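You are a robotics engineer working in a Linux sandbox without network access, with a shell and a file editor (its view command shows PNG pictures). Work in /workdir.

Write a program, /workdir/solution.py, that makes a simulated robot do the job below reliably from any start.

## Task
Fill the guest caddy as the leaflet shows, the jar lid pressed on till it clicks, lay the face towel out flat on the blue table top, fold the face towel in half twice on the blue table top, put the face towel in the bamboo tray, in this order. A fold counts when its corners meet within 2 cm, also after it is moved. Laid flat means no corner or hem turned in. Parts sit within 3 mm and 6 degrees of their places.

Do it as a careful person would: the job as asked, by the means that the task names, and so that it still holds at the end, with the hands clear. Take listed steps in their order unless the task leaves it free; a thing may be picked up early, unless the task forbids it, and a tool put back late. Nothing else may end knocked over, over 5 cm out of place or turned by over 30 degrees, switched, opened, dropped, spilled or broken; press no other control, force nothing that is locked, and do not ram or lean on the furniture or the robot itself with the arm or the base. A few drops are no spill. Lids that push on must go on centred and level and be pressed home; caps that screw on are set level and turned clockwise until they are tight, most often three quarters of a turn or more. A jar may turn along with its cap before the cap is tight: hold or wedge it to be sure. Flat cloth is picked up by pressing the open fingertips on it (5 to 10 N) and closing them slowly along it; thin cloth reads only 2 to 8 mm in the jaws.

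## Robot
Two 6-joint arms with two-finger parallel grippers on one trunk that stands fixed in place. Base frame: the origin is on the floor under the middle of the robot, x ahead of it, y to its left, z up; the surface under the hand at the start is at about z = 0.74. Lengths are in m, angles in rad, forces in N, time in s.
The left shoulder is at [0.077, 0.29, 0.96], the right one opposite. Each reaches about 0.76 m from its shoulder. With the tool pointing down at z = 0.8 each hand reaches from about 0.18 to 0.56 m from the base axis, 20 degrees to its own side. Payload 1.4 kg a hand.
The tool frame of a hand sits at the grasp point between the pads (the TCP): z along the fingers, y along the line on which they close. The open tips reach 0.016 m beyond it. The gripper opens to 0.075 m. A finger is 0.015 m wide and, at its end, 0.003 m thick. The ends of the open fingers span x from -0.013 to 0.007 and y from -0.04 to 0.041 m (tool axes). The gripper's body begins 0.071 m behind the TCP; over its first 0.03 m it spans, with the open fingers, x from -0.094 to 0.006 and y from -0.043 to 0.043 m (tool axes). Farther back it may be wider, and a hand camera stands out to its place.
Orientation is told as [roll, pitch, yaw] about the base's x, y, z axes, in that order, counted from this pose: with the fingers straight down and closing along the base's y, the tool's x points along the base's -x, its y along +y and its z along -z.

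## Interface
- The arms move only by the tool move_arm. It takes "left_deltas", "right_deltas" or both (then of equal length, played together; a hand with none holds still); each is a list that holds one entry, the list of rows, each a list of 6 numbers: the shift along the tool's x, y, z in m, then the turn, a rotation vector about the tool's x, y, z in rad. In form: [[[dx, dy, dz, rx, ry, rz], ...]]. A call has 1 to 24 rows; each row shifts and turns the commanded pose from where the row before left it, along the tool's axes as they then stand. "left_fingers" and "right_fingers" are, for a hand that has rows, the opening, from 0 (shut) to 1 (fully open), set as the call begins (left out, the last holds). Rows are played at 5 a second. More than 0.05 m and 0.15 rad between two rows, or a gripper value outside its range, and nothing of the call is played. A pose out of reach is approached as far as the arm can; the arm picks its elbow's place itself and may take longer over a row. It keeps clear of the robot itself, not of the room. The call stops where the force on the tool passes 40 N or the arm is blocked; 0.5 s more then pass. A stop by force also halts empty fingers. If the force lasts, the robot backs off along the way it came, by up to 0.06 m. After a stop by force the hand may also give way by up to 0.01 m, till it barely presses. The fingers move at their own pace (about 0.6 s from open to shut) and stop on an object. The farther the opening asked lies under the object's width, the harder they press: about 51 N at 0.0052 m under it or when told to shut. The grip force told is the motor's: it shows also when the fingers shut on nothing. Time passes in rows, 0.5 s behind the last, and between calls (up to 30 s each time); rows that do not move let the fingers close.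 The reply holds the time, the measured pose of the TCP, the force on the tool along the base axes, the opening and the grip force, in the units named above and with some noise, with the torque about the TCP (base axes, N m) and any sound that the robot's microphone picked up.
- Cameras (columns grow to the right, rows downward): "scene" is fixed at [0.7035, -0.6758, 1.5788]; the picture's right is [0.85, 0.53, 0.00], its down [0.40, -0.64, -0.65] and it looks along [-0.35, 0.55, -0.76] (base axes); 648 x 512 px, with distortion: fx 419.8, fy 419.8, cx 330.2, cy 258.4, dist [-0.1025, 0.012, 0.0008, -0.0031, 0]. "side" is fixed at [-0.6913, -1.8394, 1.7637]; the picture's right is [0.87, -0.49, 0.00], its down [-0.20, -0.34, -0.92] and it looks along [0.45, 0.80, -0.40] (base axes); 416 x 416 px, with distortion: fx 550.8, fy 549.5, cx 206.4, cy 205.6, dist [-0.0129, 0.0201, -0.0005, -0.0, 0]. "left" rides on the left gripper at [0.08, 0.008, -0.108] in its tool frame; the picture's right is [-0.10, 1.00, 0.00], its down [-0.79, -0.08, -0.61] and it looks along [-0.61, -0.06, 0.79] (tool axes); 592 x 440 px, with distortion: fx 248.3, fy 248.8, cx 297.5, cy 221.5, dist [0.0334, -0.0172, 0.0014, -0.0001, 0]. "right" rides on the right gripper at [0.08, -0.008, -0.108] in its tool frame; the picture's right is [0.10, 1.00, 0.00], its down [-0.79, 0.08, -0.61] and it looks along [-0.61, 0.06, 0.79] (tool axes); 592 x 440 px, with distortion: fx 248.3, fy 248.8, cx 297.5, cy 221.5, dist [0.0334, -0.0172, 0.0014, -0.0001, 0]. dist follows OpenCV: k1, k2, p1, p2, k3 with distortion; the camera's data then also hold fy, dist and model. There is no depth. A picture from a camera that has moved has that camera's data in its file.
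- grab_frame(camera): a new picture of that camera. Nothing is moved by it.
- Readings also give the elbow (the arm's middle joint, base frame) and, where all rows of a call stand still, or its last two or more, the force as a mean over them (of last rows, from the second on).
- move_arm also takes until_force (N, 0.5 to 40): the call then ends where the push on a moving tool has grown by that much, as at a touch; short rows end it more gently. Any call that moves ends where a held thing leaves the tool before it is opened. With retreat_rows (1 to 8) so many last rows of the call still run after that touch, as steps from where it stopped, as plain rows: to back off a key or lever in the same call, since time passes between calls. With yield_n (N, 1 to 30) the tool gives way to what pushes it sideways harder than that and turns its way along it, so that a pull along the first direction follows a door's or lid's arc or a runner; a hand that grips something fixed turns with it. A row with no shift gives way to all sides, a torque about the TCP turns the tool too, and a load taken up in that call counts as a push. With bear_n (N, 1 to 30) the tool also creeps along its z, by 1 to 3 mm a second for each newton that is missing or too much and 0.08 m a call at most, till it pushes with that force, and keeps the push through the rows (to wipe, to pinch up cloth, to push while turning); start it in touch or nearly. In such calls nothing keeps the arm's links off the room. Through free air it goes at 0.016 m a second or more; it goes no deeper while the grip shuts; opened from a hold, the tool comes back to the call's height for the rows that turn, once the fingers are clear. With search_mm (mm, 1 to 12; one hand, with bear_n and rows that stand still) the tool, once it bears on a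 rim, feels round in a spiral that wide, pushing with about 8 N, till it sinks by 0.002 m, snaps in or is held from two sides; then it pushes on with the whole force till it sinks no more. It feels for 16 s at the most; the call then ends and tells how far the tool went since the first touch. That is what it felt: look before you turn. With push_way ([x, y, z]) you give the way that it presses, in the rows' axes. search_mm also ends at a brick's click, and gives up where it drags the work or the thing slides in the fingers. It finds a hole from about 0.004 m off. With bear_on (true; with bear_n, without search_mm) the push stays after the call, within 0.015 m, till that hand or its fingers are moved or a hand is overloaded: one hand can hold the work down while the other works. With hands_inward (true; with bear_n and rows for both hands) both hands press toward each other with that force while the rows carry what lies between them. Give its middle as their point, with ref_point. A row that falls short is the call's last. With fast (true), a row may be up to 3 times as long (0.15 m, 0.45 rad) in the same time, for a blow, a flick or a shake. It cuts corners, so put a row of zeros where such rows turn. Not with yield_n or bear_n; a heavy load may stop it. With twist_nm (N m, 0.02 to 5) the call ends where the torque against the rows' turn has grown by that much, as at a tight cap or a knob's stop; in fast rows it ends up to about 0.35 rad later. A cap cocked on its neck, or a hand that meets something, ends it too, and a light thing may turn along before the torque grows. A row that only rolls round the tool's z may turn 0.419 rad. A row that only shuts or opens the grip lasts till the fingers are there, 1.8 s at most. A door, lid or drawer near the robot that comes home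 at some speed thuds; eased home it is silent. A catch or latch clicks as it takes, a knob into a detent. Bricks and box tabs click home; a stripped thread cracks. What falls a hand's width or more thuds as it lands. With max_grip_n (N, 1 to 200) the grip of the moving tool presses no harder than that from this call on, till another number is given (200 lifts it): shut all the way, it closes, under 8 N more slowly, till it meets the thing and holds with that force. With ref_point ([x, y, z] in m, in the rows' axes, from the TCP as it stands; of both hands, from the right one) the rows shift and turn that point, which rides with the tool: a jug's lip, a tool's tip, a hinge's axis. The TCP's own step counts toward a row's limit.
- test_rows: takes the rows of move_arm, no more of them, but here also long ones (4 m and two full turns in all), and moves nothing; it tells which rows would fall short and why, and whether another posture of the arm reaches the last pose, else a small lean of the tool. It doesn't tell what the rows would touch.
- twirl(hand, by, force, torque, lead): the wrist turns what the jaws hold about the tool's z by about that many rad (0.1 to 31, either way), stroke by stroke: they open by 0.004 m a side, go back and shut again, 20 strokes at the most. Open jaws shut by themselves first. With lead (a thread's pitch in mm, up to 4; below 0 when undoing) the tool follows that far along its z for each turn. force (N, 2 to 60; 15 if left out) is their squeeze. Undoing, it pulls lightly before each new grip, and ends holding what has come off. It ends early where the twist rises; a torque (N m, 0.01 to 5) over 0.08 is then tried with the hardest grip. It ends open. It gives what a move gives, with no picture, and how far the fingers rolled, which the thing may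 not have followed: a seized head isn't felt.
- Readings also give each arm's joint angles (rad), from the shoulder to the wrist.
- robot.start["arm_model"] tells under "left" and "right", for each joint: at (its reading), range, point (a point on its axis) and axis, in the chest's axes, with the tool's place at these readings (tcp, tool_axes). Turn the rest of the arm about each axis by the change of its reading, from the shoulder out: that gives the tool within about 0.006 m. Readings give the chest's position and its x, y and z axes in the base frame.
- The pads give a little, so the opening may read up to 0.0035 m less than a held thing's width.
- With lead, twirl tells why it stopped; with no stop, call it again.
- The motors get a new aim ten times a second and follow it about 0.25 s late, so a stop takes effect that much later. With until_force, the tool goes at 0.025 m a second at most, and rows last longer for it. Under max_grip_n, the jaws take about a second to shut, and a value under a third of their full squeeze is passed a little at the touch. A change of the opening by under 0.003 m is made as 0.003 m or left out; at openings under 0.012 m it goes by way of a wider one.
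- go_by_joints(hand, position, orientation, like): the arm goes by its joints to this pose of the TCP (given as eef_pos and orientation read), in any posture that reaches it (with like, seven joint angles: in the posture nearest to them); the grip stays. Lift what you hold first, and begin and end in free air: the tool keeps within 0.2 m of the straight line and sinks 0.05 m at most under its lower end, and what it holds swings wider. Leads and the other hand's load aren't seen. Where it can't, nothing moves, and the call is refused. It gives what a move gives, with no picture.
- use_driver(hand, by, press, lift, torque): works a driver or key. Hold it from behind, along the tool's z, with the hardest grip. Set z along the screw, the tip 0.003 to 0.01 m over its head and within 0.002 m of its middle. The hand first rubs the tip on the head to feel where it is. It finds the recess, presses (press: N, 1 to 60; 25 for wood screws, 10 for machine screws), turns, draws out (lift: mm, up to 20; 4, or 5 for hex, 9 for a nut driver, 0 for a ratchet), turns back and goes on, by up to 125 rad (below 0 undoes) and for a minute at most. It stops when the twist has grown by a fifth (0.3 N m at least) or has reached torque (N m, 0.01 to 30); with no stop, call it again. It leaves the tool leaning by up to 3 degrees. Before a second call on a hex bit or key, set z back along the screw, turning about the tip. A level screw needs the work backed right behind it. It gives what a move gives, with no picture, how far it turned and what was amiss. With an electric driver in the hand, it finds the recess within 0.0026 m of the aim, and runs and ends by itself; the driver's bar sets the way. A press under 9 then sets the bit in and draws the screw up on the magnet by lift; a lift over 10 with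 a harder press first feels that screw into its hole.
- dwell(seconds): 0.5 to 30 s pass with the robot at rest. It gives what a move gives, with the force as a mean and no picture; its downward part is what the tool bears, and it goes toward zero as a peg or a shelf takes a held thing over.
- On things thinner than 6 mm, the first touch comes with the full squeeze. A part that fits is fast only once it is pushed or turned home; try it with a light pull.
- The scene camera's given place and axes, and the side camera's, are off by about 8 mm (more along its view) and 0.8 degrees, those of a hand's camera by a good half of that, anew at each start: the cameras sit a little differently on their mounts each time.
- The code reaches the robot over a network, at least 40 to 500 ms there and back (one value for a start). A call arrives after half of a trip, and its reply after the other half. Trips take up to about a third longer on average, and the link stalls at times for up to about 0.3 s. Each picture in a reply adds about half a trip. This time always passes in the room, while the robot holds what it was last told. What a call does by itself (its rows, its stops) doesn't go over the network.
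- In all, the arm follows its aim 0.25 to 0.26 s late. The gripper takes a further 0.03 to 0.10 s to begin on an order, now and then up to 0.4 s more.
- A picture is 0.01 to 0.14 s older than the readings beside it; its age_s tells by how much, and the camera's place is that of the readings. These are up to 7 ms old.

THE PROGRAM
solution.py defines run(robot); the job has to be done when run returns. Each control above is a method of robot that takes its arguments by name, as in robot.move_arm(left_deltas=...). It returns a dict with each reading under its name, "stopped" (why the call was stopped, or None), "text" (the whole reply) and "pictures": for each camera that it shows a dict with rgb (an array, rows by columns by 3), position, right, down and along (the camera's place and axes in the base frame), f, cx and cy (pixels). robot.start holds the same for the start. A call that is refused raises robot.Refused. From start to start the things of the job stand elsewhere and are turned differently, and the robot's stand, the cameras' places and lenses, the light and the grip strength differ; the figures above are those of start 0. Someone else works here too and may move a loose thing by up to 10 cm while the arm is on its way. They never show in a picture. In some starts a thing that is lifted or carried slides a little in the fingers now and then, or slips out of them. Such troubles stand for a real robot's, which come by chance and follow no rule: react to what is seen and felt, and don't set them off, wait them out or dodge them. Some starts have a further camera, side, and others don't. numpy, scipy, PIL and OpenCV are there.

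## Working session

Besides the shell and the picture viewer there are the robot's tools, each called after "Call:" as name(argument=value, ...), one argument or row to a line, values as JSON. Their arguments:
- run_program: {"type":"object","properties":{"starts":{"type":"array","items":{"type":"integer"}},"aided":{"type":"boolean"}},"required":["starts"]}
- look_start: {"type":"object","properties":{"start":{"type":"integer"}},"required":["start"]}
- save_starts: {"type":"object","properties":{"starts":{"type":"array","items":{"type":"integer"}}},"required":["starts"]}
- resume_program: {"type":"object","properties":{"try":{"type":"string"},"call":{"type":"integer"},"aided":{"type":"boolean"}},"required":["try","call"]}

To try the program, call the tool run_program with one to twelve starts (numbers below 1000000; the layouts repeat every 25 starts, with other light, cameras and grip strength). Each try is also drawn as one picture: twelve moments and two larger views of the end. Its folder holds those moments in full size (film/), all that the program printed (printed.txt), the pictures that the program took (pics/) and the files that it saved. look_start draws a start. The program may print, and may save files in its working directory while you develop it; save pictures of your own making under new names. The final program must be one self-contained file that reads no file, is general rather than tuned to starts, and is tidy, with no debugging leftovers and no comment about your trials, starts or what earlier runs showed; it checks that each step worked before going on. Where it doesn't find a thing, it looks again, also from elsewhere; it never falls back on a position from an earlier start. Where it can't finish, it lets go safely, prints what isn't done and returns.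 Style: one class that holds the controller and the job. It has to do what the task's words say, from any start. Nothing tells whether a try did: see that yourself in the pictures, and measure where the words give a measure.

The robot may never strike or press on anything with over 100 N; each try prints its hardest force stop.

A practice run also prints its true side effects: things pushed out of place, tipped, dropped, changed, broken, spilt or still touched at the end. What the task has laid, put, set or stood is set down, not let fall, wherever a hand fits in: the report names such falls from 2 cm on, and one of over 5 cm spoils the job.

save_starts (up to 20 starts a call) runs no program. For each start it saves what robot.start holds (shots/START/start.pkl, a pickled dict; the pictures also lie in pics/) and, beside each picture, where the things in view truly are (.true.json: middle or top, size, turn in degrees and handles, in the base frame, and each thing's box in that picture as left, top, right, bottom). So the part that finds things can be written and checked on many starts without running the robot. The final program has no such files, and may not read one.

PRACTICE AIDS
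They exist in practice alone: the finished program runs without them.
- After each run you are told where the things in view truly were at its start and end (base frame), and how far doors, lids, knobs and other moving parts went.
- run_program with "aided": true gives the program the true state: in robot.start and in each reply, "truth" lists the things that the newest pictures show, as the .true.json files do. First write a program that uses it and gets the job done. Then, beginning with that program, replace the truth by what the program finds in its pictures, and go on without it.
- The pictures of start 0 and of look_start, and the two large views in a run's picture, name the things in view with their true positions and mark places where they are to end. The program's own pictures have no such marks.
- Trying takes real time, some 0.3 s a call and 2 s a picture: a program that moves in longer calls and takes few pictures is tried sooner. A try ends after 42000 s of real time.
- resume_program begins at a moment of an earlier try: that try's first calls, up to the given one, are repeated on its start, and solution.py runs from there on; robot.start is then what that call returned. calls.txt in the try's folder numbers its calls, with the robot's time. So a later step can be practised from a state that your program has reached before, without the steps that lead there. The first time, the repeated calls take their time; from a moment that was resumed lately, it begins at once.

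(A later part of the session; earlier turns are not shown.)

```bash
cd /workdir; cat src/00_head.py src/50_core.py src/55_move.py
```

```text
"""Fills the guest caddy, then lays the face towel flat, folds it twice and puts it in the tray.

All poses are in the base frame.  The arms' readings and the cameras' mounts are a few degrees
off, so one Kalman filter learns their errors from the outlines of the caddy and the tray; each
grasp and each insertion is then aimed from a picture taken just before it.
"""
from contextlib import suppress
from functools import partial
from itertools import permutations, product
from types import SimpleNamespace as Record

import cv2
import numpy as np
from scipy.ndimage import gaussian_filter, gaussian_filter1d, map_coordinates, maximum_filter1d
from scipy.spatial.distance import cdist
from scipy.spatial.transform import Rotation

TABLE = 0.74
UP = np.array([0.0, 0.0, 1.0])
OPENING = 0.075
HANDS = ("left", "right")
SIDE = {"left": 1.0, "right": -1.0}
OTHER = {"left": "right", "right": "left"}


class Trouble(Exception):
    """A step that cannot be done as things stand."""


# ---------------------------------------------------------------------------- the controller

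# What the filter holds.  For each arm: the lasting and the passing errors of its joint readings,
# the turn and shift of its camera on the mount, and the shift of the whole arm.  Then x, y and
# yaw of the caddy and of the tray.
LASTING = {"left": np.arange(0, 6), "right": np.arange(21, 27)}
PASSING = {"left": np.arange(6, 12), "right": np.arange(27, 33)}
MOUNT = {"left": np.arange(12, 18), "right": np.arange(33, 39)}
SHIFT = {"left": np.arange(18, 21), "right": np.arange(39, 42)}
LANDMARK = {"caddy": np.arange(42, 45), "tray": np.arange(45, 48)}
PASSING_SPREAD = np.array([0.0015, 0.002, 0.002, 0.002, 0.002, 0.003])

STIFFNESS = np.array([80.0, 80.0, 80.0, 40.0, 10.0, 10.0])   # of the joints, N m per rad
LAG = np.array([0.004, 0.016, 0.009, 0.01, 0.007, 0.007])    # of a joint behind its aim, rad

# Where the hands look from at first: x, y, yaw and pitch.
LOOKOUTS = {
    "left": [(0.38, 0.26, 0.0, 0.25), (0.37, 0.42, 1.2, 0.0), (0.36, 0.2, -1.1, 0.0),
             (0.27, 0.44, 0.1, 0.0)],
    "right": [(0.29, -0.36, 0.0, 0.05), (0.39, -0.42, -0.9, 0.0), (0.38, -0.34, 0.9, 0.0),
              (0.39, -0.08, 0.8, 0.25)]}
PITCHES = (0.0, 0.15, 0.3, 0.45, 0.6, 0.7, -0.2, -0.4, -0.6)


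class GuestCaddyJob:
    """The robot's controller, and the job in terms of it."""

    def __init__(self, robot):
        self.robot, self.reading = robot, robot.start
        chest = np.array(robot.start["chest position"])
        self.arms = {hand: chain(robot.start["arm_model"][hand], chest) for hand in HANDS}
        self.aims = {hand: self.angles(hand) for hand in HANDS}
        self.adrift = set()
        self.sag, self.lag = dict.fromkeys(HANDS, np.zeros(6)), dict.fromkeys(HANDS, LAG)
        self.last_seen = dict(self.aims)
        self.mean, self.spread = np.zeros(48), np.zeros((48, 48))
        self.cameras, self.table = {}, {}
        for hand in HANDS:
            self.reset(LASTING[hand], [0.02, 0.02, 0.025, 0.05, 0.05, 0.05])
            self.reset(SHIFT[hand], [0.003] * 3)
            # Straight ahead of the shoulder the readings put the TCP within millimetres, so the
            # two errors largely cancel there.
            arm = self.arms[hand]
            ahead = reach(arm, at(arm.points[0] + [0.34, 0.0, 0.0], TABLE + 0.06), DOWN)[0]
            tcp, _, *joints = forward(arm, ahead)
            tie = np.eye(len(self.mean))
            tie[np.ix_(SHIFT[hand], LASTING[hand])] = -jacobian(tcp, *joints)[3:]
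            self.spread = tie @ self.spread @ tie.T
            self.reset(PASSING[hand], PASSING_SPREAD)
            self.reset(MOUNT[hand], [0.008] * 3 + [0.005] * 3)
            view = make_view(robot.start["pictures"][hand])
            p, axes = self.read_pose(hand)
            self.cameras[hand] = ((view.place - p) @ axes, view.axes @ axes)
            self.table[hand] = np.array([130.0, 145.0, 160.0])
        self.fingers_seen = set()
        self.things, self.held = {}, {}
        self.seated, self.shifted, self.heard = [], [], []
        self.table_front = self.leaflet = self.heap = None
        self.had_mishap = False
        self.cloth = np.empty((0, 2))
        self.hems_tried, self.tugs = [], 0

    # ------------------------------------------------------------------------ where the arms are

    def read_pose(self, hand):
        turn = Rotation.from_euler("xyz", self.reading[hand + "_orientation"])
        return np.array(self.reading[hand + "_eef_pos"]), turn.as_matrix() @ DOWN

    def angles(self, hand, pose=None):
        """The joint angles that go with a pose as it is read, by default the present one."""
        arm = self.arms[hand]
        near = np.array(self.reading[hand + "_joint angles"])[arm.used]
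        return inverse(arm, *(pose or self.read_pose(hand)), near, margin=-0.1)[0]

    def true_arm(self, hand):
        """The chain that turns the angles read into the true pose."""
        arm, shift = self.arms[hand], self.mean[SHIFT[hand]]
        zero = arm.zero - self.mean[LASTING[hand]] - self.mean[PASSING[hand]]
        return Record(**{**vars(arm), "zero": zero, "points": arm.points + shift,
                         "tcp": arm.tcp + shift})

    def pose(self, hand):
        """The TCP and the tool's axes as they truly are."""
        return forward(self.true_arm(hand), self.angles(hand))[:2]

    def reset(self, entries, spread, mean=0.0):
        self.spread[entries, :] = self.spread[:, entries] = 0.0
        self.spread[entries, entries] = np.square(spread)
        self.mean[entries] = mean

    def learn(self, slope, before, fit):
        """Takes a fit into the filter; before is the covariance that the fit began with."""
        gain = self.spread @ slope.T @ np.linalg.inv(before)
        self.mean += gain @ fit.twist
        self.spread -= gain @ (before - fit.spread) @ gain.T
        self.spread = (self.spread + self.spread.T) / 2
        for name, entries in LANDMARK.items():
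            if name in self.things:
                x, y, yaw = self.mean[entries]
                self.things[name] = Record(p=np.array([x, y, TABLE]), axes=yawed(yaw))
        self.things.update({name: self.seat(name) for name in self.seated})

    def place_camera(self, view):
        """Gives a hand's view the place that its camera truly had, as far as that is known."""
        view.tcp, view.tool, *view.joints = forward(self.true_arm(view.hand), view.angles)
        (place, axes), mount = self.cameras[view.hand], self.mean[MOUNT[view.hand]]
        view.place = view.tcp + view.tool @ (place + mount[3:])
        view.axes = axes @ rot(mount[:3]).T @ view.tool.T

    def view_slope(self, view, p, rides=False):
        """How the filter's entries turn and shift a thing at p in the view."""
        slope, hand = np.zeros((6, len(self.mean))), view.hand
        slope[:3, MOUNT[hand][:3]] = slope[3:, MOUNT[hand][3:]] = -view.tool
        slope[3:, MOUNT[hand][:3]] = skew(p - view.place) @ view.tool
        if not rides:
            slope[:, LASTING[hand]] = slope[:, PASSING[hand]] = -jacobian(p, *view.joints)
            slope[3:, SHIFT[hand]] = -np.eye(3)
        return slope

    # ------------------------------------------------------------------------ looking

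    def picture(self, hand):
        """A picture from a hand at rest; the best of a few where they come overexposed."""
        views, (place, axes) = [], self.cameras[hand]
        for _ in range(4):
            view = make_view(self.robot.grab_frame(camera=hand)["pictures"][hand])
            tool = view.axes.T @ axes
            view.hand, view.angles = hand, self.angles(hand, (view.place - tool @ place, tool))
            if np.abs(view.angles - self.angles(hand)).max() > 0.015:
                self.reading, views = self.robot.dwell(seconds=0.7), []
                continue
            views.append(view)
            if glare(view) < 0.12:
                break
        return min(views or [view], key=glare)

    def look(self, hand):
        """A new picture from a hand, with all that it tells of the arm's errors taken in."""
        view = self.picture(hand)
        kept = np.exp(-np.abs(view.angles - self.last_seen[hand]).max() / 0.3)
        entries = PASSING[hand]
        self.mean[entries] *= kept
        self.spread[entries, :] *= kept
        self.spread[:, entries] *= kept
        self.spread[entries, entries] += (1.05 - kept ** 2) * PASSING_SPREAD ** 2
        self.last_seen[hand] = view.angles
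        self.place_camera(view)
        colour = table_colour(view)
        self.table[hand] = self.table[hand] if colour is None else colour
        balance(view, self.table[hand])
        if hand not in self.fingers_seen and self.reading[hand + "_opening"] > 0.074:
            self.see_fingers(view)
        view.own = hand_mask(view, self.reading[hand + "_opening"])
        view.landmarks = [name for name in LANDMARK if self.see_landmark(view, name)]
        return view

    def see_fingers(self, view):
        slope = self.view_slope(view, view.tcp, rides=True)
        before = slope @ self.spread @ slope.T + np.diag([0.004] * 3 + [0.0005] * 3) ** 2
        fit = fit_fingers(view, view.tcp, view.tool, before)
        if fit.share > 0.8:
            self.learn(slope, before, fit)
            self.place_camera(view)
            self.fingers_seen.add(view.hand)

    def covered(self, view, *but):
        """Mask of what hides other things in the view: the robot and the parts."""
        things = [(name, thing.p, thing.axes) for name, thing in self.things.items()
                  if name in SEATS and name not in but and name not in self.held]
        for name, grip in self.held.items():
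            if name not in but and grip.hand == view.hand:
                things.append((name, view.tcp + view.tool @ grip.p, view.tool @ grip.axes))
        return hidden_by(view, things)

    def see_landmark(self, view, name):
        """Fits the caddy or the tray where it is known to be; failing that, wherever it shows."""
        hidden, entries = self.covered(view), LANDMARK[name]
        mask = colour_mask(view, SHAPES[name].colours)
        if name in self.things:
            thing = self.things[name]
            shown = overlap(view, name, mask, hidden, thing.p, thing.axes)[1]
            if shown < 0.12:
                return False
            self.spread[entries, entries] += np.square([0.0002, 0.0002, 0.001])
            found = locate(view, name, [self.mean[entries]], hidden)
            if any(self.fit_landmark(view, name, hidden, start) for start in (found, thing) if start):
                return True
            if shown < 0.3:
                return False
        found = locate(view, name, blob_seeds(view, name, hidden, on_table), hidden)
        if found is None or found.score < 0.45:
            return False
        saved = self.mean.copy(), self.spread.copy(), dict(self.things)
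        yaw = wrap(heading(found.axes[:, 0]), min(SHAPES[name].period, np.pi))
        for half_turn in (0.0, np.pi)[:1 + (name == "caddy")]:
            found.axes = yawed(yaw + half_turn)
            self.reset(entries, [0.1, 0.1, 0.3], [*found.p[:2], yaw + half_turn])
            self.things[name] = found
            if self.fit_landmark(view, name, hidden, found, least=130):
                return True
        self.mean, self.spread, self.things = saved
        return False

    def fit_landmark(self, view, name, hidden, start, least=50):
        thing = self.things[name]
        slope = self.view_slope(view, thing.p)
        slope[[3, 4, 2], LANDMARK[name]] = 1.0
        before = slope @ self.spread @ slope.T + np.diag([0.001] * 3 + [0.0002] * 3) ** 2
        fit = fit_thing(view, name, thing.p, thing.axes, before, hidden, start)
        surprise = fit.twist @ np.linalg.solve(before, fit.twist)
        if fit.share < 0.6 or fit.count < least or surprise > 60:
            return False
        self.learn(slope, before, fit)
        self.place_camera(view)
        return True

    # ------------------------------------------------------------------------ moving

    def play(self, aims, fingers=None, **options):
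        """Takes the hands' aims through lists of joint angles, one row each; tells of a stop."""
        aims = {hand: np.array([self.aims[hand], *angles]) for hand, angles in aims.items()}
        while True:
            rows = {hand: self.rows(hand, angles) for hand, angles in aims.items()}
            long = np.any([(norm(r[:, :3]) > 0.048) | (norm(r[:, 3:]) > 0.145)
                           for r in rows.values()], 0)
            if not long.any():
                break
            i = np.flatnonzero(long)
            aims = {hand: np.insert(q, i + 1, (q[i] + q[i + 1]) / 2, 0) for hand, q in aims.items()}
        for hand, opening in (fingers or {}).items():
            options[hand + "_fingers"] = float(np.clip(opening / OPENING, 0.0, 1.0))
        for first in range(0, len(long), 24):
            for hand in aims:
                options[hand + "_deltas"] = [rows[hand][first:first + 24].tolist()]
            self.reading = self.robot.move_arm(**options)
            self.heard.append(self.reading.get("heard", ""))
            stop = self.reading["stopped"] or next(
                (key for key in self.reading if "out of reach" in key), None)
            for hand in aims:
                self.aims[hand] = aims[hand][:first + 25][-1]
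                if stop or "bear_n" in options:
                    self.aims[hand] = self.angles(hand)
                    self.adrift.add(hand)
            if stop:
                break
        return stop

    def rows(self, hand, angles):
        poses = [forward(self.arms[hand], q)[:2] for q in angles]
        return np.array([[*(p2 - p1) @ axes1, *rotvec(axes1.T @ axes2)]
                         for (p1, axes1), (p2, axes2) in zip(poses, poses[1:])])

    def force(self, hand):
        return np.array(self.reading.get(hand + "_mean force", self.reading[hand + "_wrist_force"]))

    def route(self, hand, poses, counts):
        """Joint angles along even arcs round the shoulder through true poses, in so many steps."""
        arm, angles = self.true_arm(hand), [self.angles(hand)]
        for (p, axes), count in zip(poses, counts):
            begin, (end, miss) = angles[-1], reach(arm, p, axes, 0.02)
            if miss > 0.004:
                raise Trouble(f"the {hand} hand cannot reach {np.round(p, 3)}")
            here, there = (forward(arm, q)[0] - arm.points[0] for q in (begin, end))
            swing = wrap(heading(there) - heading(here))
            for share in np.arange(1, count + 1) / count:
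                q = begin + share * (end - begin)
                offset = yawed(share * swing) @ (here + share * (there @ yawed(swing) - here))
                angles.append(inverse(arm, arm.points[0] + offset, forward(arm, q)[1], q, 0.02)[0])
        return np.array(angles)

    def routes(self, paths, step):
        """Routes of equal length for hands that move together."""
        counts = []
        for hand, poses in paths.items():
            stops = [self.pose(hand), *poses]
            counts.append([max(1.0, norm(p2 - p1) / step, norm(rotvec(axes2 @ axes1.T)) / 0.12)
                           for (p1, axes1), (p2, axes2) in zip(stops, stops[1:])])
        counts = np.ceil(np.max(counts, 0) - 1e-3).astype(int)
        return {hand: self.route(hand, poses, counts) for hand, poses in paths.items()}

    def lead(self, hand, angles):
        """How far the aim has to be ahead of the joints, for their friction, at each of the angles.
        It begins with how far it is ahead now."""
        most = self.lag[hand]
        leads = [np.clip(self.aims[hand] - self.sag[hand] - angles[0], -most, most)]
        for step in np.diff(angles, axis=0):
            leads.append(np.clip(leads[-1] + 4 * step, -most, most))
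        return np.array(leads)

    def move(self, paths, step=0.035, press=0.0, rest=0, **options):
        """Moves hands through their lists of true poses.

        With press they then push down with that force; rest adds rows that stand still.
        """
        routes, leads, aims = self.routes(paths, step), {}, {}
        for hand, angles in routes.items():
            leads[hand] = self.lead(hand, angles)
            aims[hand] = list(angles + self.sag[hand] + leads[hand])[1:]
            if press:
                push = self.give(hand, angles[-1], -press * UP)
                aims[hand] += [aims[hand][-1] + push * share for share in (0.34, 0.67, 1.0)]
            aims[hand] += aims[hand][-1:] * rest
        stop = self.play(aims, **options)
        if not stop and not press and "bear_n" not in options:
            for hand, angles in routes.items():
                self.learn_joints(hand, angles, leads[hand][-1])
        return stop

    def learn_joints(self, hand, angles, lead):
        """Learns from where a free move has ended how the joints sag and lag; or, after a stop,
        where the robot's aim lies."""
        short = angles[-1] - self.angles(hand)
        if hand in self.adrift:
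            self.aims[hand] = self.aims[hand] - short
            self.adrift.remove(hand)
            return
        sliding = (np.abs(lead) > 0.95 * self.lag[hand]) & (np.abs(angles[-1] - angles[0]) > 0.01)
        short = np.clip(short, -0.01, 0.01) * sliding
        self.sag[hand] = self.sag[hand] + 0.2 * short
        self.lag[hand] = np.clip(self.lag[hand] + 0.1 * short * np.sign(lead), 0.5 * LAG, 1.6 * LAG)

    def give(self, hand, q, force):
        """How far the aim has to lie beyond the joints for the tool to push with a force."""
        tcp, _, *joints = forward(self.arms[hand], q)
        return force @ jacobian(tcp, *joints)[3:] / STIFFNESS

    def settle(self, hand, pose, within=0.001, tries=3):
        """Nudges a free hand till its readings put it at the pose."""
        for _ in range(tries):
            p, axes = self.pose(hand)
            if norm((pose[0] - p) * [1, 1, 0.5]) < within and norm(rotvec(pose[1] @ axes.T)) < 0.02:
                break
            q = self.angles(hand)
            wanted = inverse(self.true_arm(hand), *pose, q)[0]
            before, after = self.lead(hand, [q, wanted])
            change = wanted - q + 0.7 * (after - before)
            self.play({hand: [self.aims[hand] + share * change for share in (0.7, 1.0, 1.0)]})

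    def go(self, hand, *poses, opening=None, **options):
        fingers = None if opening is None else {hand: opening}
        return self.move({hand: poses}, fingers=fingers, **options)

    def grip(self, openings, rows=3, **options):
        """Opens or shuts fingers while the hands stand still."""
        return self.play({hand: [self.aims[hand]] * rows for hand in openings}, openings, **options)
```

```bash
cd /workdir; cat dev/x23.py dev/xw.py dev/spy.py dev/x20.py dev/x21.py dev/build.sh
```

```text
# lab: repeated scoops
import json
T_END = 760
def own(J, o): return tw(J)[o]
def low_pose(spot, inward, o, x, z=0.0):
    p, axes = pose_of(spot)
    return p + at(x * inward, z) + max(o, 0.004) / 2 * np.sign(spot.attitude[2]) * axes[:, 1], axes
def scoop2(J, spot, inward, layers, P, R, pics):
    hand, thickness = 'right', LAYER * layers
    J.sight({hand: spot}, partial(square_corner, z=TABLE + thickness / 2 + 0.002), OPENING)
    o, s, F = P['o'], P['s'], P['F']; m = o * np.cos(spot.attitude[2]) - s
    R['seen'] = im(spot.corners[0].xy); R['pitch'] = spot.attitude[1]; R['low'] = []
    def tell():
        p, ax = J.pose(hand); w = J.reading[hand + '_opening']; t = p + ax @ (TIP + [0, -np.sign(spot.attitude[2]) * w / 2, 0])
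        R['low'].append(im([(t - spot.tip)[:2] @ inward, t[2] - TABLE, w]))
        if pics: J.robot.grab_frame(camera=hand); R.setdefault('pics', []).append(_T[1])
    J.press_on({hand: low_pose(spot, inward, o, -s)}, o, F, thickness + 0.004); tell()
    zs = 0.8 * thickness - 0.002
    if P['mode'] == 'A': stages = [(0.0, m + P['d'], zs, 5)]
    if P['mode'] == 'Q': stages = [(0.0, m + P['d'], zs, 2)]
    if P['mode'] == 'B': stages = [(o, P['in'], 0.0, 4), (0.0, P['in'] + (m + s) / 2 + P['d'], zs, 3)]
    if P['mode'] == 'C': stages = [(k * o, m + P['d'] - k * (m + s + P['d']), 0.0, 3) for k in (0.7, 0.42)] + [(0.0, m + P['d'], zs, 3)]
    for w, x, z, rows in stages:
        q = reach(J.true_arm(hand), *low_pose(spot, inward, w, x, z))[0]
        way = q + J.give(hand, q, -F * UP) - J.aims[hand]
        stop = J.play({hand: J.aims[hand] + np.outer(np.r_[np.arange(1, rows + 1) / rows, [1.0] * (w == 0) * max(0, 4 - rows)], way)}, {hand: w}, max_grip_n=50.0); tell()
    R['jaws'] = [jaws(J)[1]]
    return J.tip(hand)[:2] - spot.corners[0].xy
def pick(rng, *v): return v[rng.integers(len(v))]
def draw(rng, layers):
    P = dict(mode=pick(rng, 'A', 'Q', 'B', 'B', 'C', 'C'), s=0.007, F=pick(rng, 4.0, 7.0), d=pick(rng, 0.002, 0.01))
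    P['in'] = pick(rng, 0.006, 0.014, 0.022) if P['mode'] == 'B' else 0
    if layers == 2: P.update(o=pick(rng, 0.028, 0.036, 0.046), roll=pick(rng, 0.25, 0.33, 0.45), far=pick(rng, 0.03, 0.045, 0.06))
    else: P.update(o=pick(rng, 0.044, 0.052, 0.062), roll=pick(rng, 0.45, 0.6, 0.75), far=pick(rng, 0.04, 0.055), d=pick(rng, -0.012, 0.0))
    return P
def frame(c):
    BL, BR, TR, TL = c[:, :2]; left = unit(BL + TL - BR - TR); return left, -turned_left(left)
def f2_trial(J, o, P, pics, real=False):
    hand = 'right'; c = own(J, o); left, ahead = frame(c); R = dict(kind='f2', call=_T[1], P=P, c=[im(c)], left=left.tolist())
    try:
        try: spot = J.edge_spot(c[[0, 3], :2].mean(0), -left, -ahead, P['far'], -P['roll'], P['o'])
        except Trouble: P['roll'] = 0.3; spot = J.edge_spot(c[[0, 3], :2].mean(0), -left, -ahead, P['far'], -P['roll'], P['o'])
        beside = (scoop2(J, spot, -left, 2, P, R, pics) @ ahead + 0.001) * ahead
        R['c'].append(im(own(J, o)))
        goal, start = Record(xy=c[1:3, :2].mean(0), inward=unit(left - ahead)), J.tip(hand)
        def arc(shares):
            end = at(goal.xy + beside + 0.007 * left, TABLE + 0.02)
            return [start + share * (end - start) + 0.095 * np.sin(np.pi * share) * UP for share in shares]
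        def leaning(roll): return {hand: np.array([*spot.attitude[:2], roll])}
        put_roll = next((roll for roll in np.arange(0.85, 0.35, -0.1) if J.room(hand, tip_at(arc([1.0])[0], tool_axes(*leaning(roll)[hand])), 0.024, 0.0, J.solids()) > 0.003), 0.35)
        def note(): R['c'].append(im(own(J, o))); R['jaws'].append(jaws(J)[1])
        if R['jaws'][0] > 3.0:
            J.carry({hand: arc(np.linspace(0.05, 0.25, 5))}, leaning(spot.attitude[2] / 3), 0.015); note()
            if R['jaws'][-1] > 2.9:
                J.carry({hand: arc(np.linspace(0.3, 0.5, 5))}, leaning(0.25), 0.015)
                goal.xy = square_corner(J.look(hand), goal, CLOTH + 0.003); R['half'] = _T[1]
                J.carry({hand: arc(np.linspace(0.55, 1.0, 10))}, leaning(put_roll), 0.012); note()
                if real:
                    J.let_slip({hand: -0.028 * left}, 0.024); note(); return
                J.carry({hand: arc(np.linspace(0.9, 0.3, 7))}, leaning(0.0), 0.022)
            back = c[[0, 3], :2].mean(0) + beside - 0.008 * left
            J.carry({hand: [at(back - 0.03 * left, TABLE + 0.04), at(back, TABLE + 0.014)]}, leaning(spot.attitude[2]), 0.015)
        J.let_slip({hand: (0.028 if R['jaws'][0] > 3.0 else 0.036) * left}, 0.024)
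    finally: log('TRIAL', json.dumps(R))
def tray_trial(J, o, P, pics, left):
    hand = 'right'; c = own(J, o); ahead = -turned_left(left); R = dict(kind='tray', call=_T[1], P=P, c=[im(c)], left=left.tolist())
    try:
        try: spot = J.edge_spot(c[:, :2].mean(0), left, -ahead, P['far'], P['roll'], P['o'])
        except Trouble: P['roll'] = 0.45; spot = J.edge_spot(c[:, :2].mean(0), left, -ahead, P['far'], P['roll'], P['o'])
        beside = (scoop2(J, spot, left, 4, P, R, pics) @ ahead) * ahead; tip = J.tip(hand)
        R['c'].append(im(own(J, o)))
        back = R['seen'] * np.array(0.001) + beside + 0.012 * left
        if R['jaws'][0] > 7.0:
            J.carry({hand: [tip + at(0.02 * left, 0.06), tip + at(0.05 * left, 0.1)]}, {hand: spot.attitude * [1, 1, 0.7]}, 0.015)
            R['c'].append(im(own(J, o))); R['jaws'].append(jaws(J)[1])
            J.carry({hand: [at(back + 0.035 * left, TABLE + 0.05), at(back, TABLE + 0.018)]}, {hand: spot.attitude}, 0.015)
        else:
            J.carry({hand: [at((back + tip[:2]) / 2, TABLE + 0.02), at(back, TABLE + 0.016)]}, {hand: spot.attitude}, 0.015)
        J.let_slip({hand: -0.026 * left})
    finally: log('TRIAL', json.dumps(R))
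_pinch = GuestCaddyJob.pinch
def pinch(J, spots, finder=near_corner, *a):
    _pinch(J, spots, finder, *a)
    if STEP[0] == 'f1':
        for h in HANDS: J.look(h); log('RIDGE', h, [im(c.xy) for c in spots[h].corners], im(spots[h].tip))
GuestCaddyJob.pinch = pinch
def main(robot):
    n = start_number(robot); LIMIT[0] = 100; rng = np.random.default_rng(n); J = towel_job(robot)
    trays = n in (226, 231, 215, 190); square = J.towel_place(); points = square + [0.04, 0.0]; count = 0; folded = False
    while _T[0] < T_END - 60:
        try:
            cloth = J.see_towel(points); points, flat = cloth.points[::20], neat_corners(cloth, 0)
            if flat is None:
                points = square = J.towel_place(); f, folded = folded, False
                (J.shake_open if f else J.spread_out)(cloth, square); continue
            c = tw(J); k = np.argsort(np.arctan2(*(c - c.mean(0))[:, 1::-1].T)); o = np.roll(k, -np.argmin(c[k, :2] @ [1, -1])); J.hems_tried = []
            points = J.fold_once(flat, square); J.see_towel(points, CLOTH + 0.003); STEP[0] = ''
            def good():
                c = own(J, o); return max(norm((c[0] - c[3])[:2]), norm((c[1] - c[2])[:2])) < 0.025 and norm((c[0] - c[1])[:2]) > 0.275 and J.robot.thing('face towel')['lies_open'] > 0.46
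            while good() and _T[0] < T_END and not trays:
                f2_trial(J, o, draw(rng, 2), count < 5); count += 1
            if good() and trays:
                left = frame(own(J, o))[0]
                f2_trial(J, o, dict(mode='A', s=0.006, F=7.0, d=0.004, o=0.036, roll=0.33, far=0.05), False, True); folded = True
                def wide(): c = own(J, o)[:, :2]; return norm(c[:, None] - c).max()
                if wide() < 0.04: J.see_towel(own(J, o)[:, :2].mean(0) + 0.15 * np.array([[0, 0], [-1, 0], [-1, 1], [0, 1]]), CLOTH + 0.008)
                while wide() < 0.04 and _T[0] < T_END:
                    tray_trial(J, o, draw(rng, 4), count < 5, left); count += 1
        except Trouble as e:
            log('TROUBLE', e); J.put_cloth_down(square)
    rel(J, 'END')
run = tapped(main)

import os, re, functools, zlib
def im(v): return (np.asarray(v) * 1000).round().astype(int).tolist()
def jaws(J): return mm([J.reading[h + '_opening'] for h in HANDS])
def tw(J):
    J.robot.grab_frame(camera='scene'); t = J.robot.thing('face towel')
    return None if t is None else np.array(t['own_corners'])
def rel(J, tag):
    c = tw(J)
    if c is None: return log(tag, 'no truth')
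    d = norm(c[:, None, :2] - c[:, :2])
    log(tag, im(c), 'open', J.robot.thing('face towel')['lies_open'], 'near', im(np.sort(d, 1)[:, 1]), 'wide', im(d.max()), jaws(J), [im(J.tip(h)) for h in HANDS if J.tip(h)[2] < .795])
    return c
STEP = ['', 0]
def stage(name, tag):
    f = getattr(GuestCaddyJob, name)
    def g(J, *a, **k):
        STEP[:] = tag, 0
        if tag == 'lay': log('LAY', {h: (im(o.take.tip[:2]), o.take.attitude[:2].round(2).tolist(), o.put.attitude[:2].round(2).tolist()) for h, o in a[0].items()})
        else: log('STEP', tag, a[2:] if tag == 'tug' else '')
        try: return f(J, *a, **k)
        except Trouble as e: log('TROUBLE', tag, e); raise
        finally: rel(J, tag + '.end')
    setattr(GuestCaddyJob, name, g)
for n, t in dict(lay='lay', tug='tug', fold_once='f1', fold_again='f2', put_in_tray='tray', put_cloth_down='down').items(): stage(n, t)
def after(name, tags):
    f = getattr(GuestCaddyJob, name)
    def g(J, *a, **k):
        r = f(J, *a, **k); STEP[1] += 1
        if STEP[0] in tags and inspect.stack()[1].function != 'let_slip': rel(J, '%s.%s%d' % (STEP[0], name[0], STEP[1]))
        return r
    setattr(GuestCaddyJob, name, g)
after('pinch', ('lay', 'f1', 'tug')); after('scoop', ('f2', 'tray')); after('carry', ('f2', 'tray'))
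def _seen(J, cl, *a):
    q = quadrangle(cl); rel(J, 'look')
    return f"neat {[n for n in range(3) if neat_corners(cl, n) is not None]} seen {cl.seen.mean():.2f} area {cl.area:.4f} " + (f"{im(q.corners)} sides {im(q.sides)} missing {im(q.missing)} misfit {im(q.misfit)}" if q else '') + f" hems {[round(float(h.doubt), 1) for h in hems(cl)[:3]]}"
spy('see_towel', _seen)
def _logged(f):
    def g(v, c, *a, **k):
        r = f(v, c, *a, **k); log('near', v.hand, im(r), im(r - c.xy)); return r
    return g
near_corner = _logged(near_corner); square_corner = _logged(square_corner)
LIMIT = [14]
_see = GuestCaddyJob.see_towel
def see_towel(J, *a):
    LIMIT[0] -= 1
    if LIMIT[0] < 0: raise SystemError('limit')
    return _see(J, *a)
GuestCaddyJob.see_towel = see_towel
def start_number(robot):
    m = re.search(r'start(\d+)', os.getcwd()); log('cwd', os.getcwd())
    return int(m.group(1)) if m else zlib.crc32(repr(robot.start['left_joint angles']).encode() + repr(robot.start['right_eef_pos']).encode())
def vary(name, **k):
    log('VARIANT', name, k); setattr(GuestCaddyJob, name, functools.partialmethod(getattr(GuestCaddyJob, name), **k))
def towel_job(robot):
    J = GuestCaddyJob(robot)
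    J.find(['caddy', 'tray'], HANDS)
    for n in SEATS:
        t = true_of(J, n)
        if t: J.things[n] = Record(p=t[0], axes=yawed(t[1]))
    return J

TRUE_NAME = dict(dish='soap dish', soap='guest soap', jar='balm jar', lid='jar lid', bottle='lotion bottle', mug='tooth mug', caddy='guest caddy', tray='bamboo tray')
def mm(v): return np.round(np.asarray(v) * 1000, 1).tolist()
def true_of(J, name):
    t = next((t for t in J.robot.truth or [] if t['name'] == TRUE_NAME[name] and 'centre' in t), None)
    return t and (np.array([*t['centre'][:2], t['foot_top_z'][0]]), np.radians(t['yaw'] + 90), t['tilt'])
def versus(J, name):
    t, th = true_of(J, name), J.things.get(name)
    if not t or not th: return f'{name} none'
    per = SHAPES[name].period
    return f"{name} {mm(th.p - t[0])}" + (' %.1fdeg' % np.degrees(wrap(heading(th.axes[:, 0]) - t[1], min(per, np.pi))) if per else '')
def in_seat(J, name):
    t, c = true_of(J, name), true_of(J, 'caddy')
    if not t or not c: return 'no truth'
    return f"T {mm((t[0] - c[0]) @ yawed(c[1]) - [0, SEATS[name][0], SEATS[name][1]])} yaw {np.degrees(wrap(t[1] - c[1], np.pi)):.0f} tilt {t[2]}"
def spy(name, say):
    if not hasattr(GuestCaddyJob, name): return
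    f = getattr(GuestCaddyJob, name)
    def g(self, *a, **k):
        try: r = f(self, *a, **k)
        except Trouble as e:
            if not getattr(e, 'told', 0): log('TROUBLE in', name, e); e.told = 1
            raise
        try: s = say(self, r, *a, **k)
        except Exception as e: s = 'spy error %r' % e
        if s is not None: log(name, s)
        return r
    setattr(GuestCaddyJob, name, g)
def short(r): return r and {k: np.round(v, 3).tolist() for k, v in vars(r).items() if isinstance(v, (float, int, np.floating))}
FIT = [None]
_fc = fit_closely
def fit_closely(*a, **k):
    FIT[:] = _fc(*a, **k), FIT[0]; return FIT[0]
SETTLE = [0, 0]
_settle = GuestCaddyJob.settle
def settle(J, h, pose, *a, **k):
    SETTLE[:] = _T[1], mm(J.pose(h)[0] - pose[0]); return _settle(J, h, pose, *a, **k)
GuestCaddyJob.settle = settle
def fitted(): return f'share {FIT[0].share:.2f} n {FIT[0].count}'
spy('find', lambda J, r, names, *a, **k: [versus(J, n) for n in J.things] + [J.table_front])
spy('see_part', lambda J, r, views, n, *a: f'{n} ' + ('%.2f z%.3f' % (J.things[n].score, J.things[n].p[2]) + ' LYING' * int(lies(n, J.things[n])) if r else 'NOT FOUND'))
spy('fit_part', lambda J, r, v, n, *a: f'{versus(J, n)} {fitted()} tilt {np.degrees(tilt_of(J.things[n].axes)):.0f} {v.landmarks}')
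spy('plan_hold', lambda J, r, n, *a, **k: f'{n} {r and (HOLDS[n].grips + HOLDS[n].righting).index(r.grip)} {short(r)}' if inspect.stack()[2].function == 'approach' else None)
spy('see_held', lambda J, r, v, n: f'{n} ' + ' '.join(f"{'*' * int(norm(v.tcp + v.tool @ J.held[n].p - f.p) < 1e-6)}{f.share:.2f}/{f.count} {np.round(np.r_[f.twist[:3] @ v.tool, f.twist[3:] @ v.tool][[1, 3, 5]] * 1000).astype(int).tolist()}" for f in FIT[1::-1]) + f' {v.landmarks} E {mm((v.tcp + v.tool @ J.held[n].p - J.seat(n).p) @ J.seat(n).axes)} {in_seat(J, n)}')
spy('settle', lambda J, r, h, pose, *a, **k: f'tries {_T[1] - SETTLE[0]} err {mm(J.pose(h)[0] - pose[0])} from {SETTLE[1]} ' + ''.join(in_seat(J, n) for n in J.held) if len(J.seated) < 6 and 'dish' in J.things else None)
spy('grip', lambda J, r, o, *a, **k: [(J.reading[h + '_opening'], J.reading[h + '_finger_force']) for h in o] if len(J.seated) < 6 else None)
spy('go', lambda J, r, h, *p, **k: f"press {k['press']} err {mm(J.pose(h)[0] - p[-1][0])} F {J.force(h)} " + ''.join(in_seat(J, n) for n in J.held) if k.get('press') else None)
spy('goes_home', lambda J, r, n, *a: f'{n} {r}')
spy('set_down', lambda J, r, n, *a: f'{versus(J, n)}')
spy('make_room', lambda J, r, n, *a: f'{n} {r}')
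spy('move', lambda J, r, paths, *a, **k: ('carry ' + str([np.round(p * 1000).astype(int).tolist() for p, _ in paths['left']])) if J.held and inspect.stack()[2].function == 'travel' and len(paths['left']) > 1 else None)
for _n in ('travel', 'pick', 'approach', 'stand_up', 'insert', 'free_hand'): spy(_n, lambda J, r, *a, **k: None)
spy('check_seated', lambda J, r, n: f'DONE {n} {in_seat(J, n)} est {mm((J.things[n].p - J.seat(n).p) @ J.seat(n).axes)} {versus(J, "caddy")}')
_free = GuestCaddyJob.free_hand
def free_hand(J):
    if J.held or getattr(J, 'last_free', None) == len(J.seated):
        J.robot.grab_frame(camera='scene'); log('SCENE', [(t['name'].split()[-1], mm(t['centre']), t['tilt']) for t in J.robot.truth or [] if t['name'] in TRUE_NAME.values() and 'centre' in t])
    J.last_free = len(J.seated)
    return _free(J)
GuestCaddyJob.free_hand = free_hand
STATES = {}
_look = GuestCaddyJob.look
def look(self, hand):
    STATES[_T[1] + 1] = pickle.dumps({k: v for k, v in vars(self).items() if k not in ('robot', 'arms') and k != 'reading'} | {'reading': {k: v for k, v in self.reading.items() if k not in ('pictures', 'text')}})
    pickle.dump(STATES, open('states.pkl', 'wb'))
    return _look(self, hand)
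GuestCaddyJob.look = look
def main(robot):
    J = GuestCaddyJob(robot)
    J.do_job(); rel(J, 'END'); log('PARTS', [n + in_seat(J, n)[1:] for n in SEATS])
run = tapped(main)
GuestCaddyJob.do_towel = lambda J: log('LAG', mm(J.sag['left']), mm(J.lag['left']))
#!/bin/bash
# usage: build.sh [experiment files...]; with none: the clean solution
cd /workdir
if [ $# -eq 0 ]; then cat src/*.py > solution.py; else cat src/*.py dev/harness.py "$@" > solution.py; fi
python -m py_compile solution.py && wc -l solution.py
```

```bash
cd /workdir/dev; cat lib.py | head -120; cat lg.sh seq.sh t_full.py; ./seq.sh 053
```

```text
import glob,sys,pickle,json,os,time
sys.path.insert(0,'/workdir/dev')
open('/tmp/all.py','w').write(''.join(open(_f).read() for _f in sorted(glob.glob('/workdir/src/*.py'))))
exec(compile(open('/tmp/all.py').read(),'/tmp/all.py','exec'))
from cam import load, truth
from montage import montage
np.set_printoptions(precision=2,suppress=True,linewidth=200)
NAMES={'soap dish':'dish','guest soap':'soap','balm jar':'jar','jar lid':'lid','lotion bottle':'bottle','tooth mug':'mug','guest caddy':'caddy','bamboo tray':'tray','leaflet':'leaflet'}
def rpy(o): return Rotation.from_euler('xyz',o).as_matrix()@DOWN
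def bgr(v): return np.ascontiguousarray(np.clip(v['rgb'] if isinstance(v,dict) else v.rgb,0,255).astype(np.uint8)[...,::-1])
def true_pose(t):
    return np.array([t['centre'][0],t['centre'][1],t['foot_top_z'][0]]),yawed(np.radians(t['yaw']+90))
def big(v,s=3): return cv2.resize(bgr(v),None,fx=s,fy=s,interpolation=cv2.INTER_CUBIC)
def dots(o,uv,s=3,col=(0,0,255),r=1):
    for a in np.reshape(uv,(-1,2)):
        if np.abs(a).max()<5000: cv2.circle(o,tuple(((a+0.5)*s-0.5).round().astype(int).tolist()),r,col,-1)

def log(*a): print(*a)
def run_log(r):
    D=pickle.load(open(glob.glob(f'/workdir/runs/{r}/log.pkl')[0],'rb'))
    for n,kw,rr in D['calls']:
        for p in (rr.get('pictures') or {}).values(): p['rgb']=cv2.imdecode(p['rgb'],1)
    return D
class Fake:
    def __init__(s,start): s.start=start
    def grab_frame(s,camera): return s.r
    def dwell(s,seconds): return s.reading
def replay(r,upto=None):
    "yields (call number, job, view, reply) for each hand picture"
    D=run_log(r); rb=Fake(D['start']); J=GuestCaddyJob(rb)
    for i,(n,kw,rr) in enumerate(D['calls'][:upto]):
        if n=='grab_frame':
            if kw['camera'] in HANDS: rb.r=rr; yield i+1,J,J.look(kw['camera']),rr
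        elif 'left_eef_pos' in rr: J.reading=rr
def top(views,c,half=0.25,z=0.744,s=1000):
    g=np.moveaxis(np.mgrid[c[0]+half:c[0]-half:-1/s,c[1]+half:c[1]-half:-1/s],0,-1)
    ims=[sample(v.rgb,project(v,np.dstack([g,np.full(g.shape[:2],z)]))) for v in views]
    o=np.ascontiguousarray(np.max(ims,0).astype(np.uint8)[...,::-1])
    return o,(lambda p:((np.array(c[:2])+half-np.array(p)[...,:2])*s)[...,::-1])
def towel_truth(rr): return next((t for t in rr.get('truth') or [] if t['name']=='face towel'),None)
def draw_cloth(views,cl,t=None,half=0.22):
    o,px=top(views,cl.middle,half)
    dots(o,px(cl.points[cl.seen][::4]),1,(0,255,0),0); dots(o,px(cl.points[~cl.seen][::4]),1,(0,0,255),1)
    for c in cloth_corners(cl):
        cv2.line(o,tuple(px(c.xy).astype(int).tolist()),tuple(px(c.xy+.03*c.inward).astype(int).tolist()),(255,0,0),2); cv2.putText(o,'%.1f'%c.doubt,tuple((px(c.xy-.01*c.inward)+[-20,0]).astype(int).tolist()),0,.4,(120,0,0),1)
    H=hems(cl)[:2]
    for k,h in enumerate(H):
        a,b=[px(e.xy).astype(int) for e in h.ends]; cv2.line(o,tuple(a.tolist()),tuple(b.tolist()),(255,0,255),2-k); cv2.putText(o,'%.1f'%h.doubt,tuple(((a+b)//2).tolist()),0,.5,(0,0,0),2)
    if t:
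        for i,c in enumerate(t['own_corners']): dots(o,px(c),1,(0,0,255),3); cv2.putText(o,str(i),tuple((px(c)+4).astype(int).tolist()),0,.5,(0,0,255),1)
    return o
def layout(s):
    T={}
    for k in (s%25+25,s%25):
        if k<40: T.update(truth(k))
    return T
class Replayer:
    "feeds a run's logged replies to the present code, whatever it asks; stops at the first call of another kind"
    Refused=RuntimeError
    def __init__(s,r): s.D=run_log(r); s.start=s.D['start']; s.i=0
def states(r):
    return pickle.load(open(f'/workdir/runs/{r}/states.pkl','rb'))
def job_at(D,S,k):
    "the job as it was just before grab_frame call k, with a robot that returns that picture"
    J=GuestCaddyJob.__new__(GuestCaddyJob); vars(J).update(pickle.loads(S[k])); J.robot=Fake(D['start']); J.robot.r=D['calls'][k-1][2]; J.robot.reading=J.reading
    if 'arms' not in D: D['arms']=GuestCaddyJob(J.robot).arms
    J.arms=D['arms']; vars(J).setdefault('sag',dict.fromkeys(HANDS,np.zeros(6))); vars(J).setdefault('had_mishap',False); vars(J).setdefault('shifted',[]); vars(J).setdefault('lag',dict.fromkeys(HANDS,LAG)); return J
def restore(r,call,D=None):
    D=D or run_log(r); J=job_at(D,states(r),call)
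    return J,D['calls'][call-1][1]['camera'],J.robot.r
def overlay(J,v,s=2,crop=(0,300)):
    o=big(v,s)
    for n,t in J.things.items():
        if n in J.held: g=J.held[n]; t=Record(p=v.tcp+v.tool@g.p,axes=v.tool@g.axes)
        if overlap(v,n,v.dark.astype(np.float32),v.dark*0,t.p,t.axes)[1]<.05: continue
        pts=bright_edges(v,n,t.p,t.axes)[0] if len(SHAPES[n].edges) else outline(v,n,t.p,t.axes)[0]
        dots(o,project(v,pts),s,(0,0,255) if n in J.held else (255,0,0),1)
    return o[crop[0]*s:crop[1]*s]
#!/bin/bash
# lg.sh RUN pattern width starts...
r=$1; pat=$2; w=$3; shift 3
for d in /workdir/runs/${r}_start*; do s=${d##*start}; if [ $# -gt 0 ] && [[ ! " $* " =~ " $s " ]]; then continue; fi; echo "== $s"; grep -E "$pat" $d/log.txt | sed 's/array//g; s/np.float64//g; s/, /,/g' | cut -c1-$w; done
#!/bin/bash
# seq.sh RUN: one line per start with the steps and how open the towel lay after each
for d in /workdir/runs/${1}_start*; do echo -n "${d##*start}: "; grep -E '^\[[0-9]+ [0-9]+\] ([a-z0-9]+\.end|END|TROUBLE [a-z0-9]+ )' $d/log.txt | grep -v 'TROUBLE in' | sed -E 's/^\[([0-9]+) [0-9]+\] (f2|tray)\.end .*wide ([0-9]+).*/\2@\1(w\3)/; s/^\[([0-9]+) [0-9]+\] f1\.end .*near \[([0-9, ]+)\].*/f1@\1(\2)/; s/^\[([0-9]+) [0-9]+\] ([a-z0-9]+)\.end .*open ([0-9.]+) .*/\2@\1(\3)/; s/^\[[0-9 ]+\] TROUBLE.*/!/; s/^\[[0-9 ]+\] END.*wide ([0-9]+).*/END(w\1)/; s/, /,/g' | tr '\n' ' '; echo; done
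from lib import *
cols=int(sys.argv[1]); ims=[]; S=float(os.environ.get('S',.8))
for a in sys.argv[2:]:
    r,*ks=a.split(':'); D=run_log(r.replace('_','_start'))
    for k in ks:
        p=[(i+1,list(c[2]['pictures'].values())[0]) for i,c in enumerate(D['calls'][:int(k)]) if c[2].get('pictures') and c[1].get('camera') in HANDS][-1]
        ims.append(cv2.putText(cv2.resize(bgr(p[1])[::-1,::-1],None,fx=S,fy=S),r+':%d'%p[0],(5,20),0,.7,(0,0,255),2))
while len(ims)%cols: ims.append(ims[0]*0)
cv2.imwrite('/workdir/view/a.png',np.vstack([np.hstack(ims[i:i+cols]) for i in range(0,len(ims),cols)]))
126: lay@36(0.54) lay@73(0.92) lay@100(1.0) f1@130(39,41,41,39) down@147(0.45) tug@148(0.45) down@168(0.49) tug@169(0.49) lay@197(0.84) lay@224(1.0) f1@248(43,25,25,43) ! f2@266(w301) down@269(0.46) f2@290(w176) down@310(0.42) tug@311(0.42) lay@339(0.75) lay@365(1.0) f1@394(14,14,16,16) ! f2@408(w300) down@411(0.52) ! f2@424(w305) down@427(0.53) f2@445(w24) END(w24) 
128: down@156(0.42) tug@157(0.42) lay@183(0.69) lay@213(0.74) lay@242(0.83) lay@271(1.0) lay@299(1.0) lay@324(1.0) ! f1@338(286,294,295,286) down@341(1.0) ! f1@348(286,294,295,286) down@351(1.0) ! f1@358(286,294,295,286) down@361(1.0) lay@381(1.0) ! f1@395(288,293,294,288) down@398(1.0) ! f1@405(288,293,294,288) down@408(1.0) ! f1@415(288,293,294,288) down@418(1.0) lay@436(1.0) ! f1@450(289,292,296,289) down@453(1.0) ! f1@460(289,292,296,289) down@463(1.0) ! f1@470(289,292,296,289) down@473(1.0) END(w416) 
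129: down@157(0.43) tug@158(0.43) lay@183(1.0) f1@212(13,9,9,13) ! f2@230(w300) down@233(0.52) ! f2@246(w299) down@249(0.52) ! f2@262(w298) down@265(0.52) down@283(0.43) tug@284(0.43) lay@312(0.39) down@337(0.41) tug@338(0.41) lay@363(0.63) lay@390(0.99) f1@419(6,4,4,6) f2@443(w203) down@467(0.39) tug@468(0.39) lay@494(0.36) down@519(0.45) tug@520(0.45) lay@548(0.81) lay@575(1.0) END(w415) 
130: lay@206(0.99) lay@233(1.0) f1@259(10,7,7,10) ! f2@273(w295) down@276(0.51) f2@295(w224) down@317(0.39) tug@318(0.39) lay@350(0.77) lay@376(0.99) f1@400(50,50,28,28) ! f2@418(w304) down@421(0.49) f2@442(w65) ! tray@457(w63) down@460(0.26) ! tray@475(w63) down@478(0.26) tray@500(w181) down@522(0.31) tug@523(0.31) lay@564(0.83) lay@590(0.88) lay@616(0.89) END(w408) 
131: down@33(0.49) tug@34(0.49) lay@68(0.8) lay@95(0.96) lay@130(1.0) f1@159(46,28,28,46) ! f2@173(w301) down@176(0.5) ! f2@187(w303) down@190(0.49) ! f2@201(w302) down@204(0.5) down@222(0.41) tug@223(0.41) lay@251(0.65) lay@285(0.99) f1@312(46,29,29,46) ! f2@325(w303) down@328(0.5) ! f2@341(w298) down@344(0.5) ! f2@357(w298) down@360(0.49) down@376(0.46) tug@377(0.46) lay@416(0.67) lay@449(0.97) END(w414) 
132: lay@193(0.64) lay@224(1.0) f1@246(33,11,11,33) ! f2@260(w291) down@263(0.52) f2@282(w36) ! tray@295(w38) down@298(0.27) ! tray@311(w32) down@314(0.27) ! tray@329(w35) down@332(0.27) down@349(0.34) tug@350(0.34) down@378(0.43) tug@379(0.43) lay@401(0.58) lay@429(0.83) lay@454(0.98) lay@481(1.0) ! f1@501(244,244,276,276) down@504(0.93) lay@527(1.0) ! f1@546(251,251,271,271) down@549(0.94) lay@573(1.0) END(w413) 
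133: lay@177(0.99) lay@202(1.0) f1@225(5,9,9,5) f2@243(w195) down@264(0.39) tug@265(0.39) lay@295(0.54) lay@322(0.56) lay@347(0.84) lay@374(0.99) f1@401(4,4,9,9) ! f2@415(w298) down@418(0.52) ! f2@431(w295) down@434(0.51) f2@451(w225) down@472(0.37) tug@473(0.37) lay@503(0.42) lay@534(0.75) lay@563(1.0) f1@588(5,17,17,5) END(w300) 
140: lay@38(0.97) lay@65(1.0) ! f1@93(11,30,30,11) down@97(0.53) lay@116(0.49) lay@143(0.52) lay@179(1.0) f1@205(23,41,41,23) f2@223(w132) ! tray@242(w131) down@245(0.29) ! tray@260(w131) down@263(0.3) ! tray@277(w130) down@280(0.3) down@298(0.39) tug@299(0.39) lay@321(0.49) lay@349(0.71) ! lay@375(0.72) down@378(0.74) lay@408(0.99) f1@437(8,4,4,8) f2@456(w25) END(w25) 
142: down@331(0.42) tug@332(0.42) down@352(0.33) tug@353(0.33) lay@383(0.4) lay@406(0.49) lay@434(1.0) f1@460(16,49,49,16) f2@478(w36) ! tray@493(w37) down@496(0.25) tray@518(w185) down@552(0.47) tug@553(0.47) lay@576(0.99) ! f1@599(251,251,278,278) down@602(0.94) lay@627(0.99) lay@652(0.95) lay@681(0.96) lay@707(0.98) f1@732(6,6,5,5) f2@750(w59) END(w59) 
143: lay@182(0.86) lay@219(0.96) lay@248(0.86) down@270(0.86) tug@271(0.86) lay@297(0.92) lay@324(0.99) f1@350(9,9,5,5) f2@370(w21) tray@390(w11) END(w11) 
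144: down@192(0.37) tug@193(0.37) lay@219(0.57) lay@244(0.95) down@266(0.4) tug@267(0.4) ! lay@277(0.4) down@280(0.4) down@303(0.53) tug@304(0.53) lay@329(0.88) lay@356(0.82) lay@390(0.88) lay@416(0.83) lay@450(0.88) lay@484(0.88) down@506(0.87) tug@507(0.87) lay@536(0.84) lay@577(0.73) lay@603(1.0) ! f1@621(275,286,286,275) down@624(0.98) f1@648(29,8,8,29) END(w302) 
145: down@153(0.44) tug@154(0.44) lay@177(0.98) f1@201(7,1,1,7) f2@220(w82) down@240(0.42) tug@241(0.42) lay@269(0.48) lay@293(0.9) lay@321(0.99) f1@346(14,14,12,12) ! f2@360(w302) down@363(0.51) ! f2@374(w298) down@377(0.51) ! f2@392(w303) down@395(0.52) down@411(0.48) tug@412(0.48) lay@440(0.96) lay@469(0.98) lay@497(1.0) f1@523(16,16,7,7) f2@542(w17) END(w17) 
```

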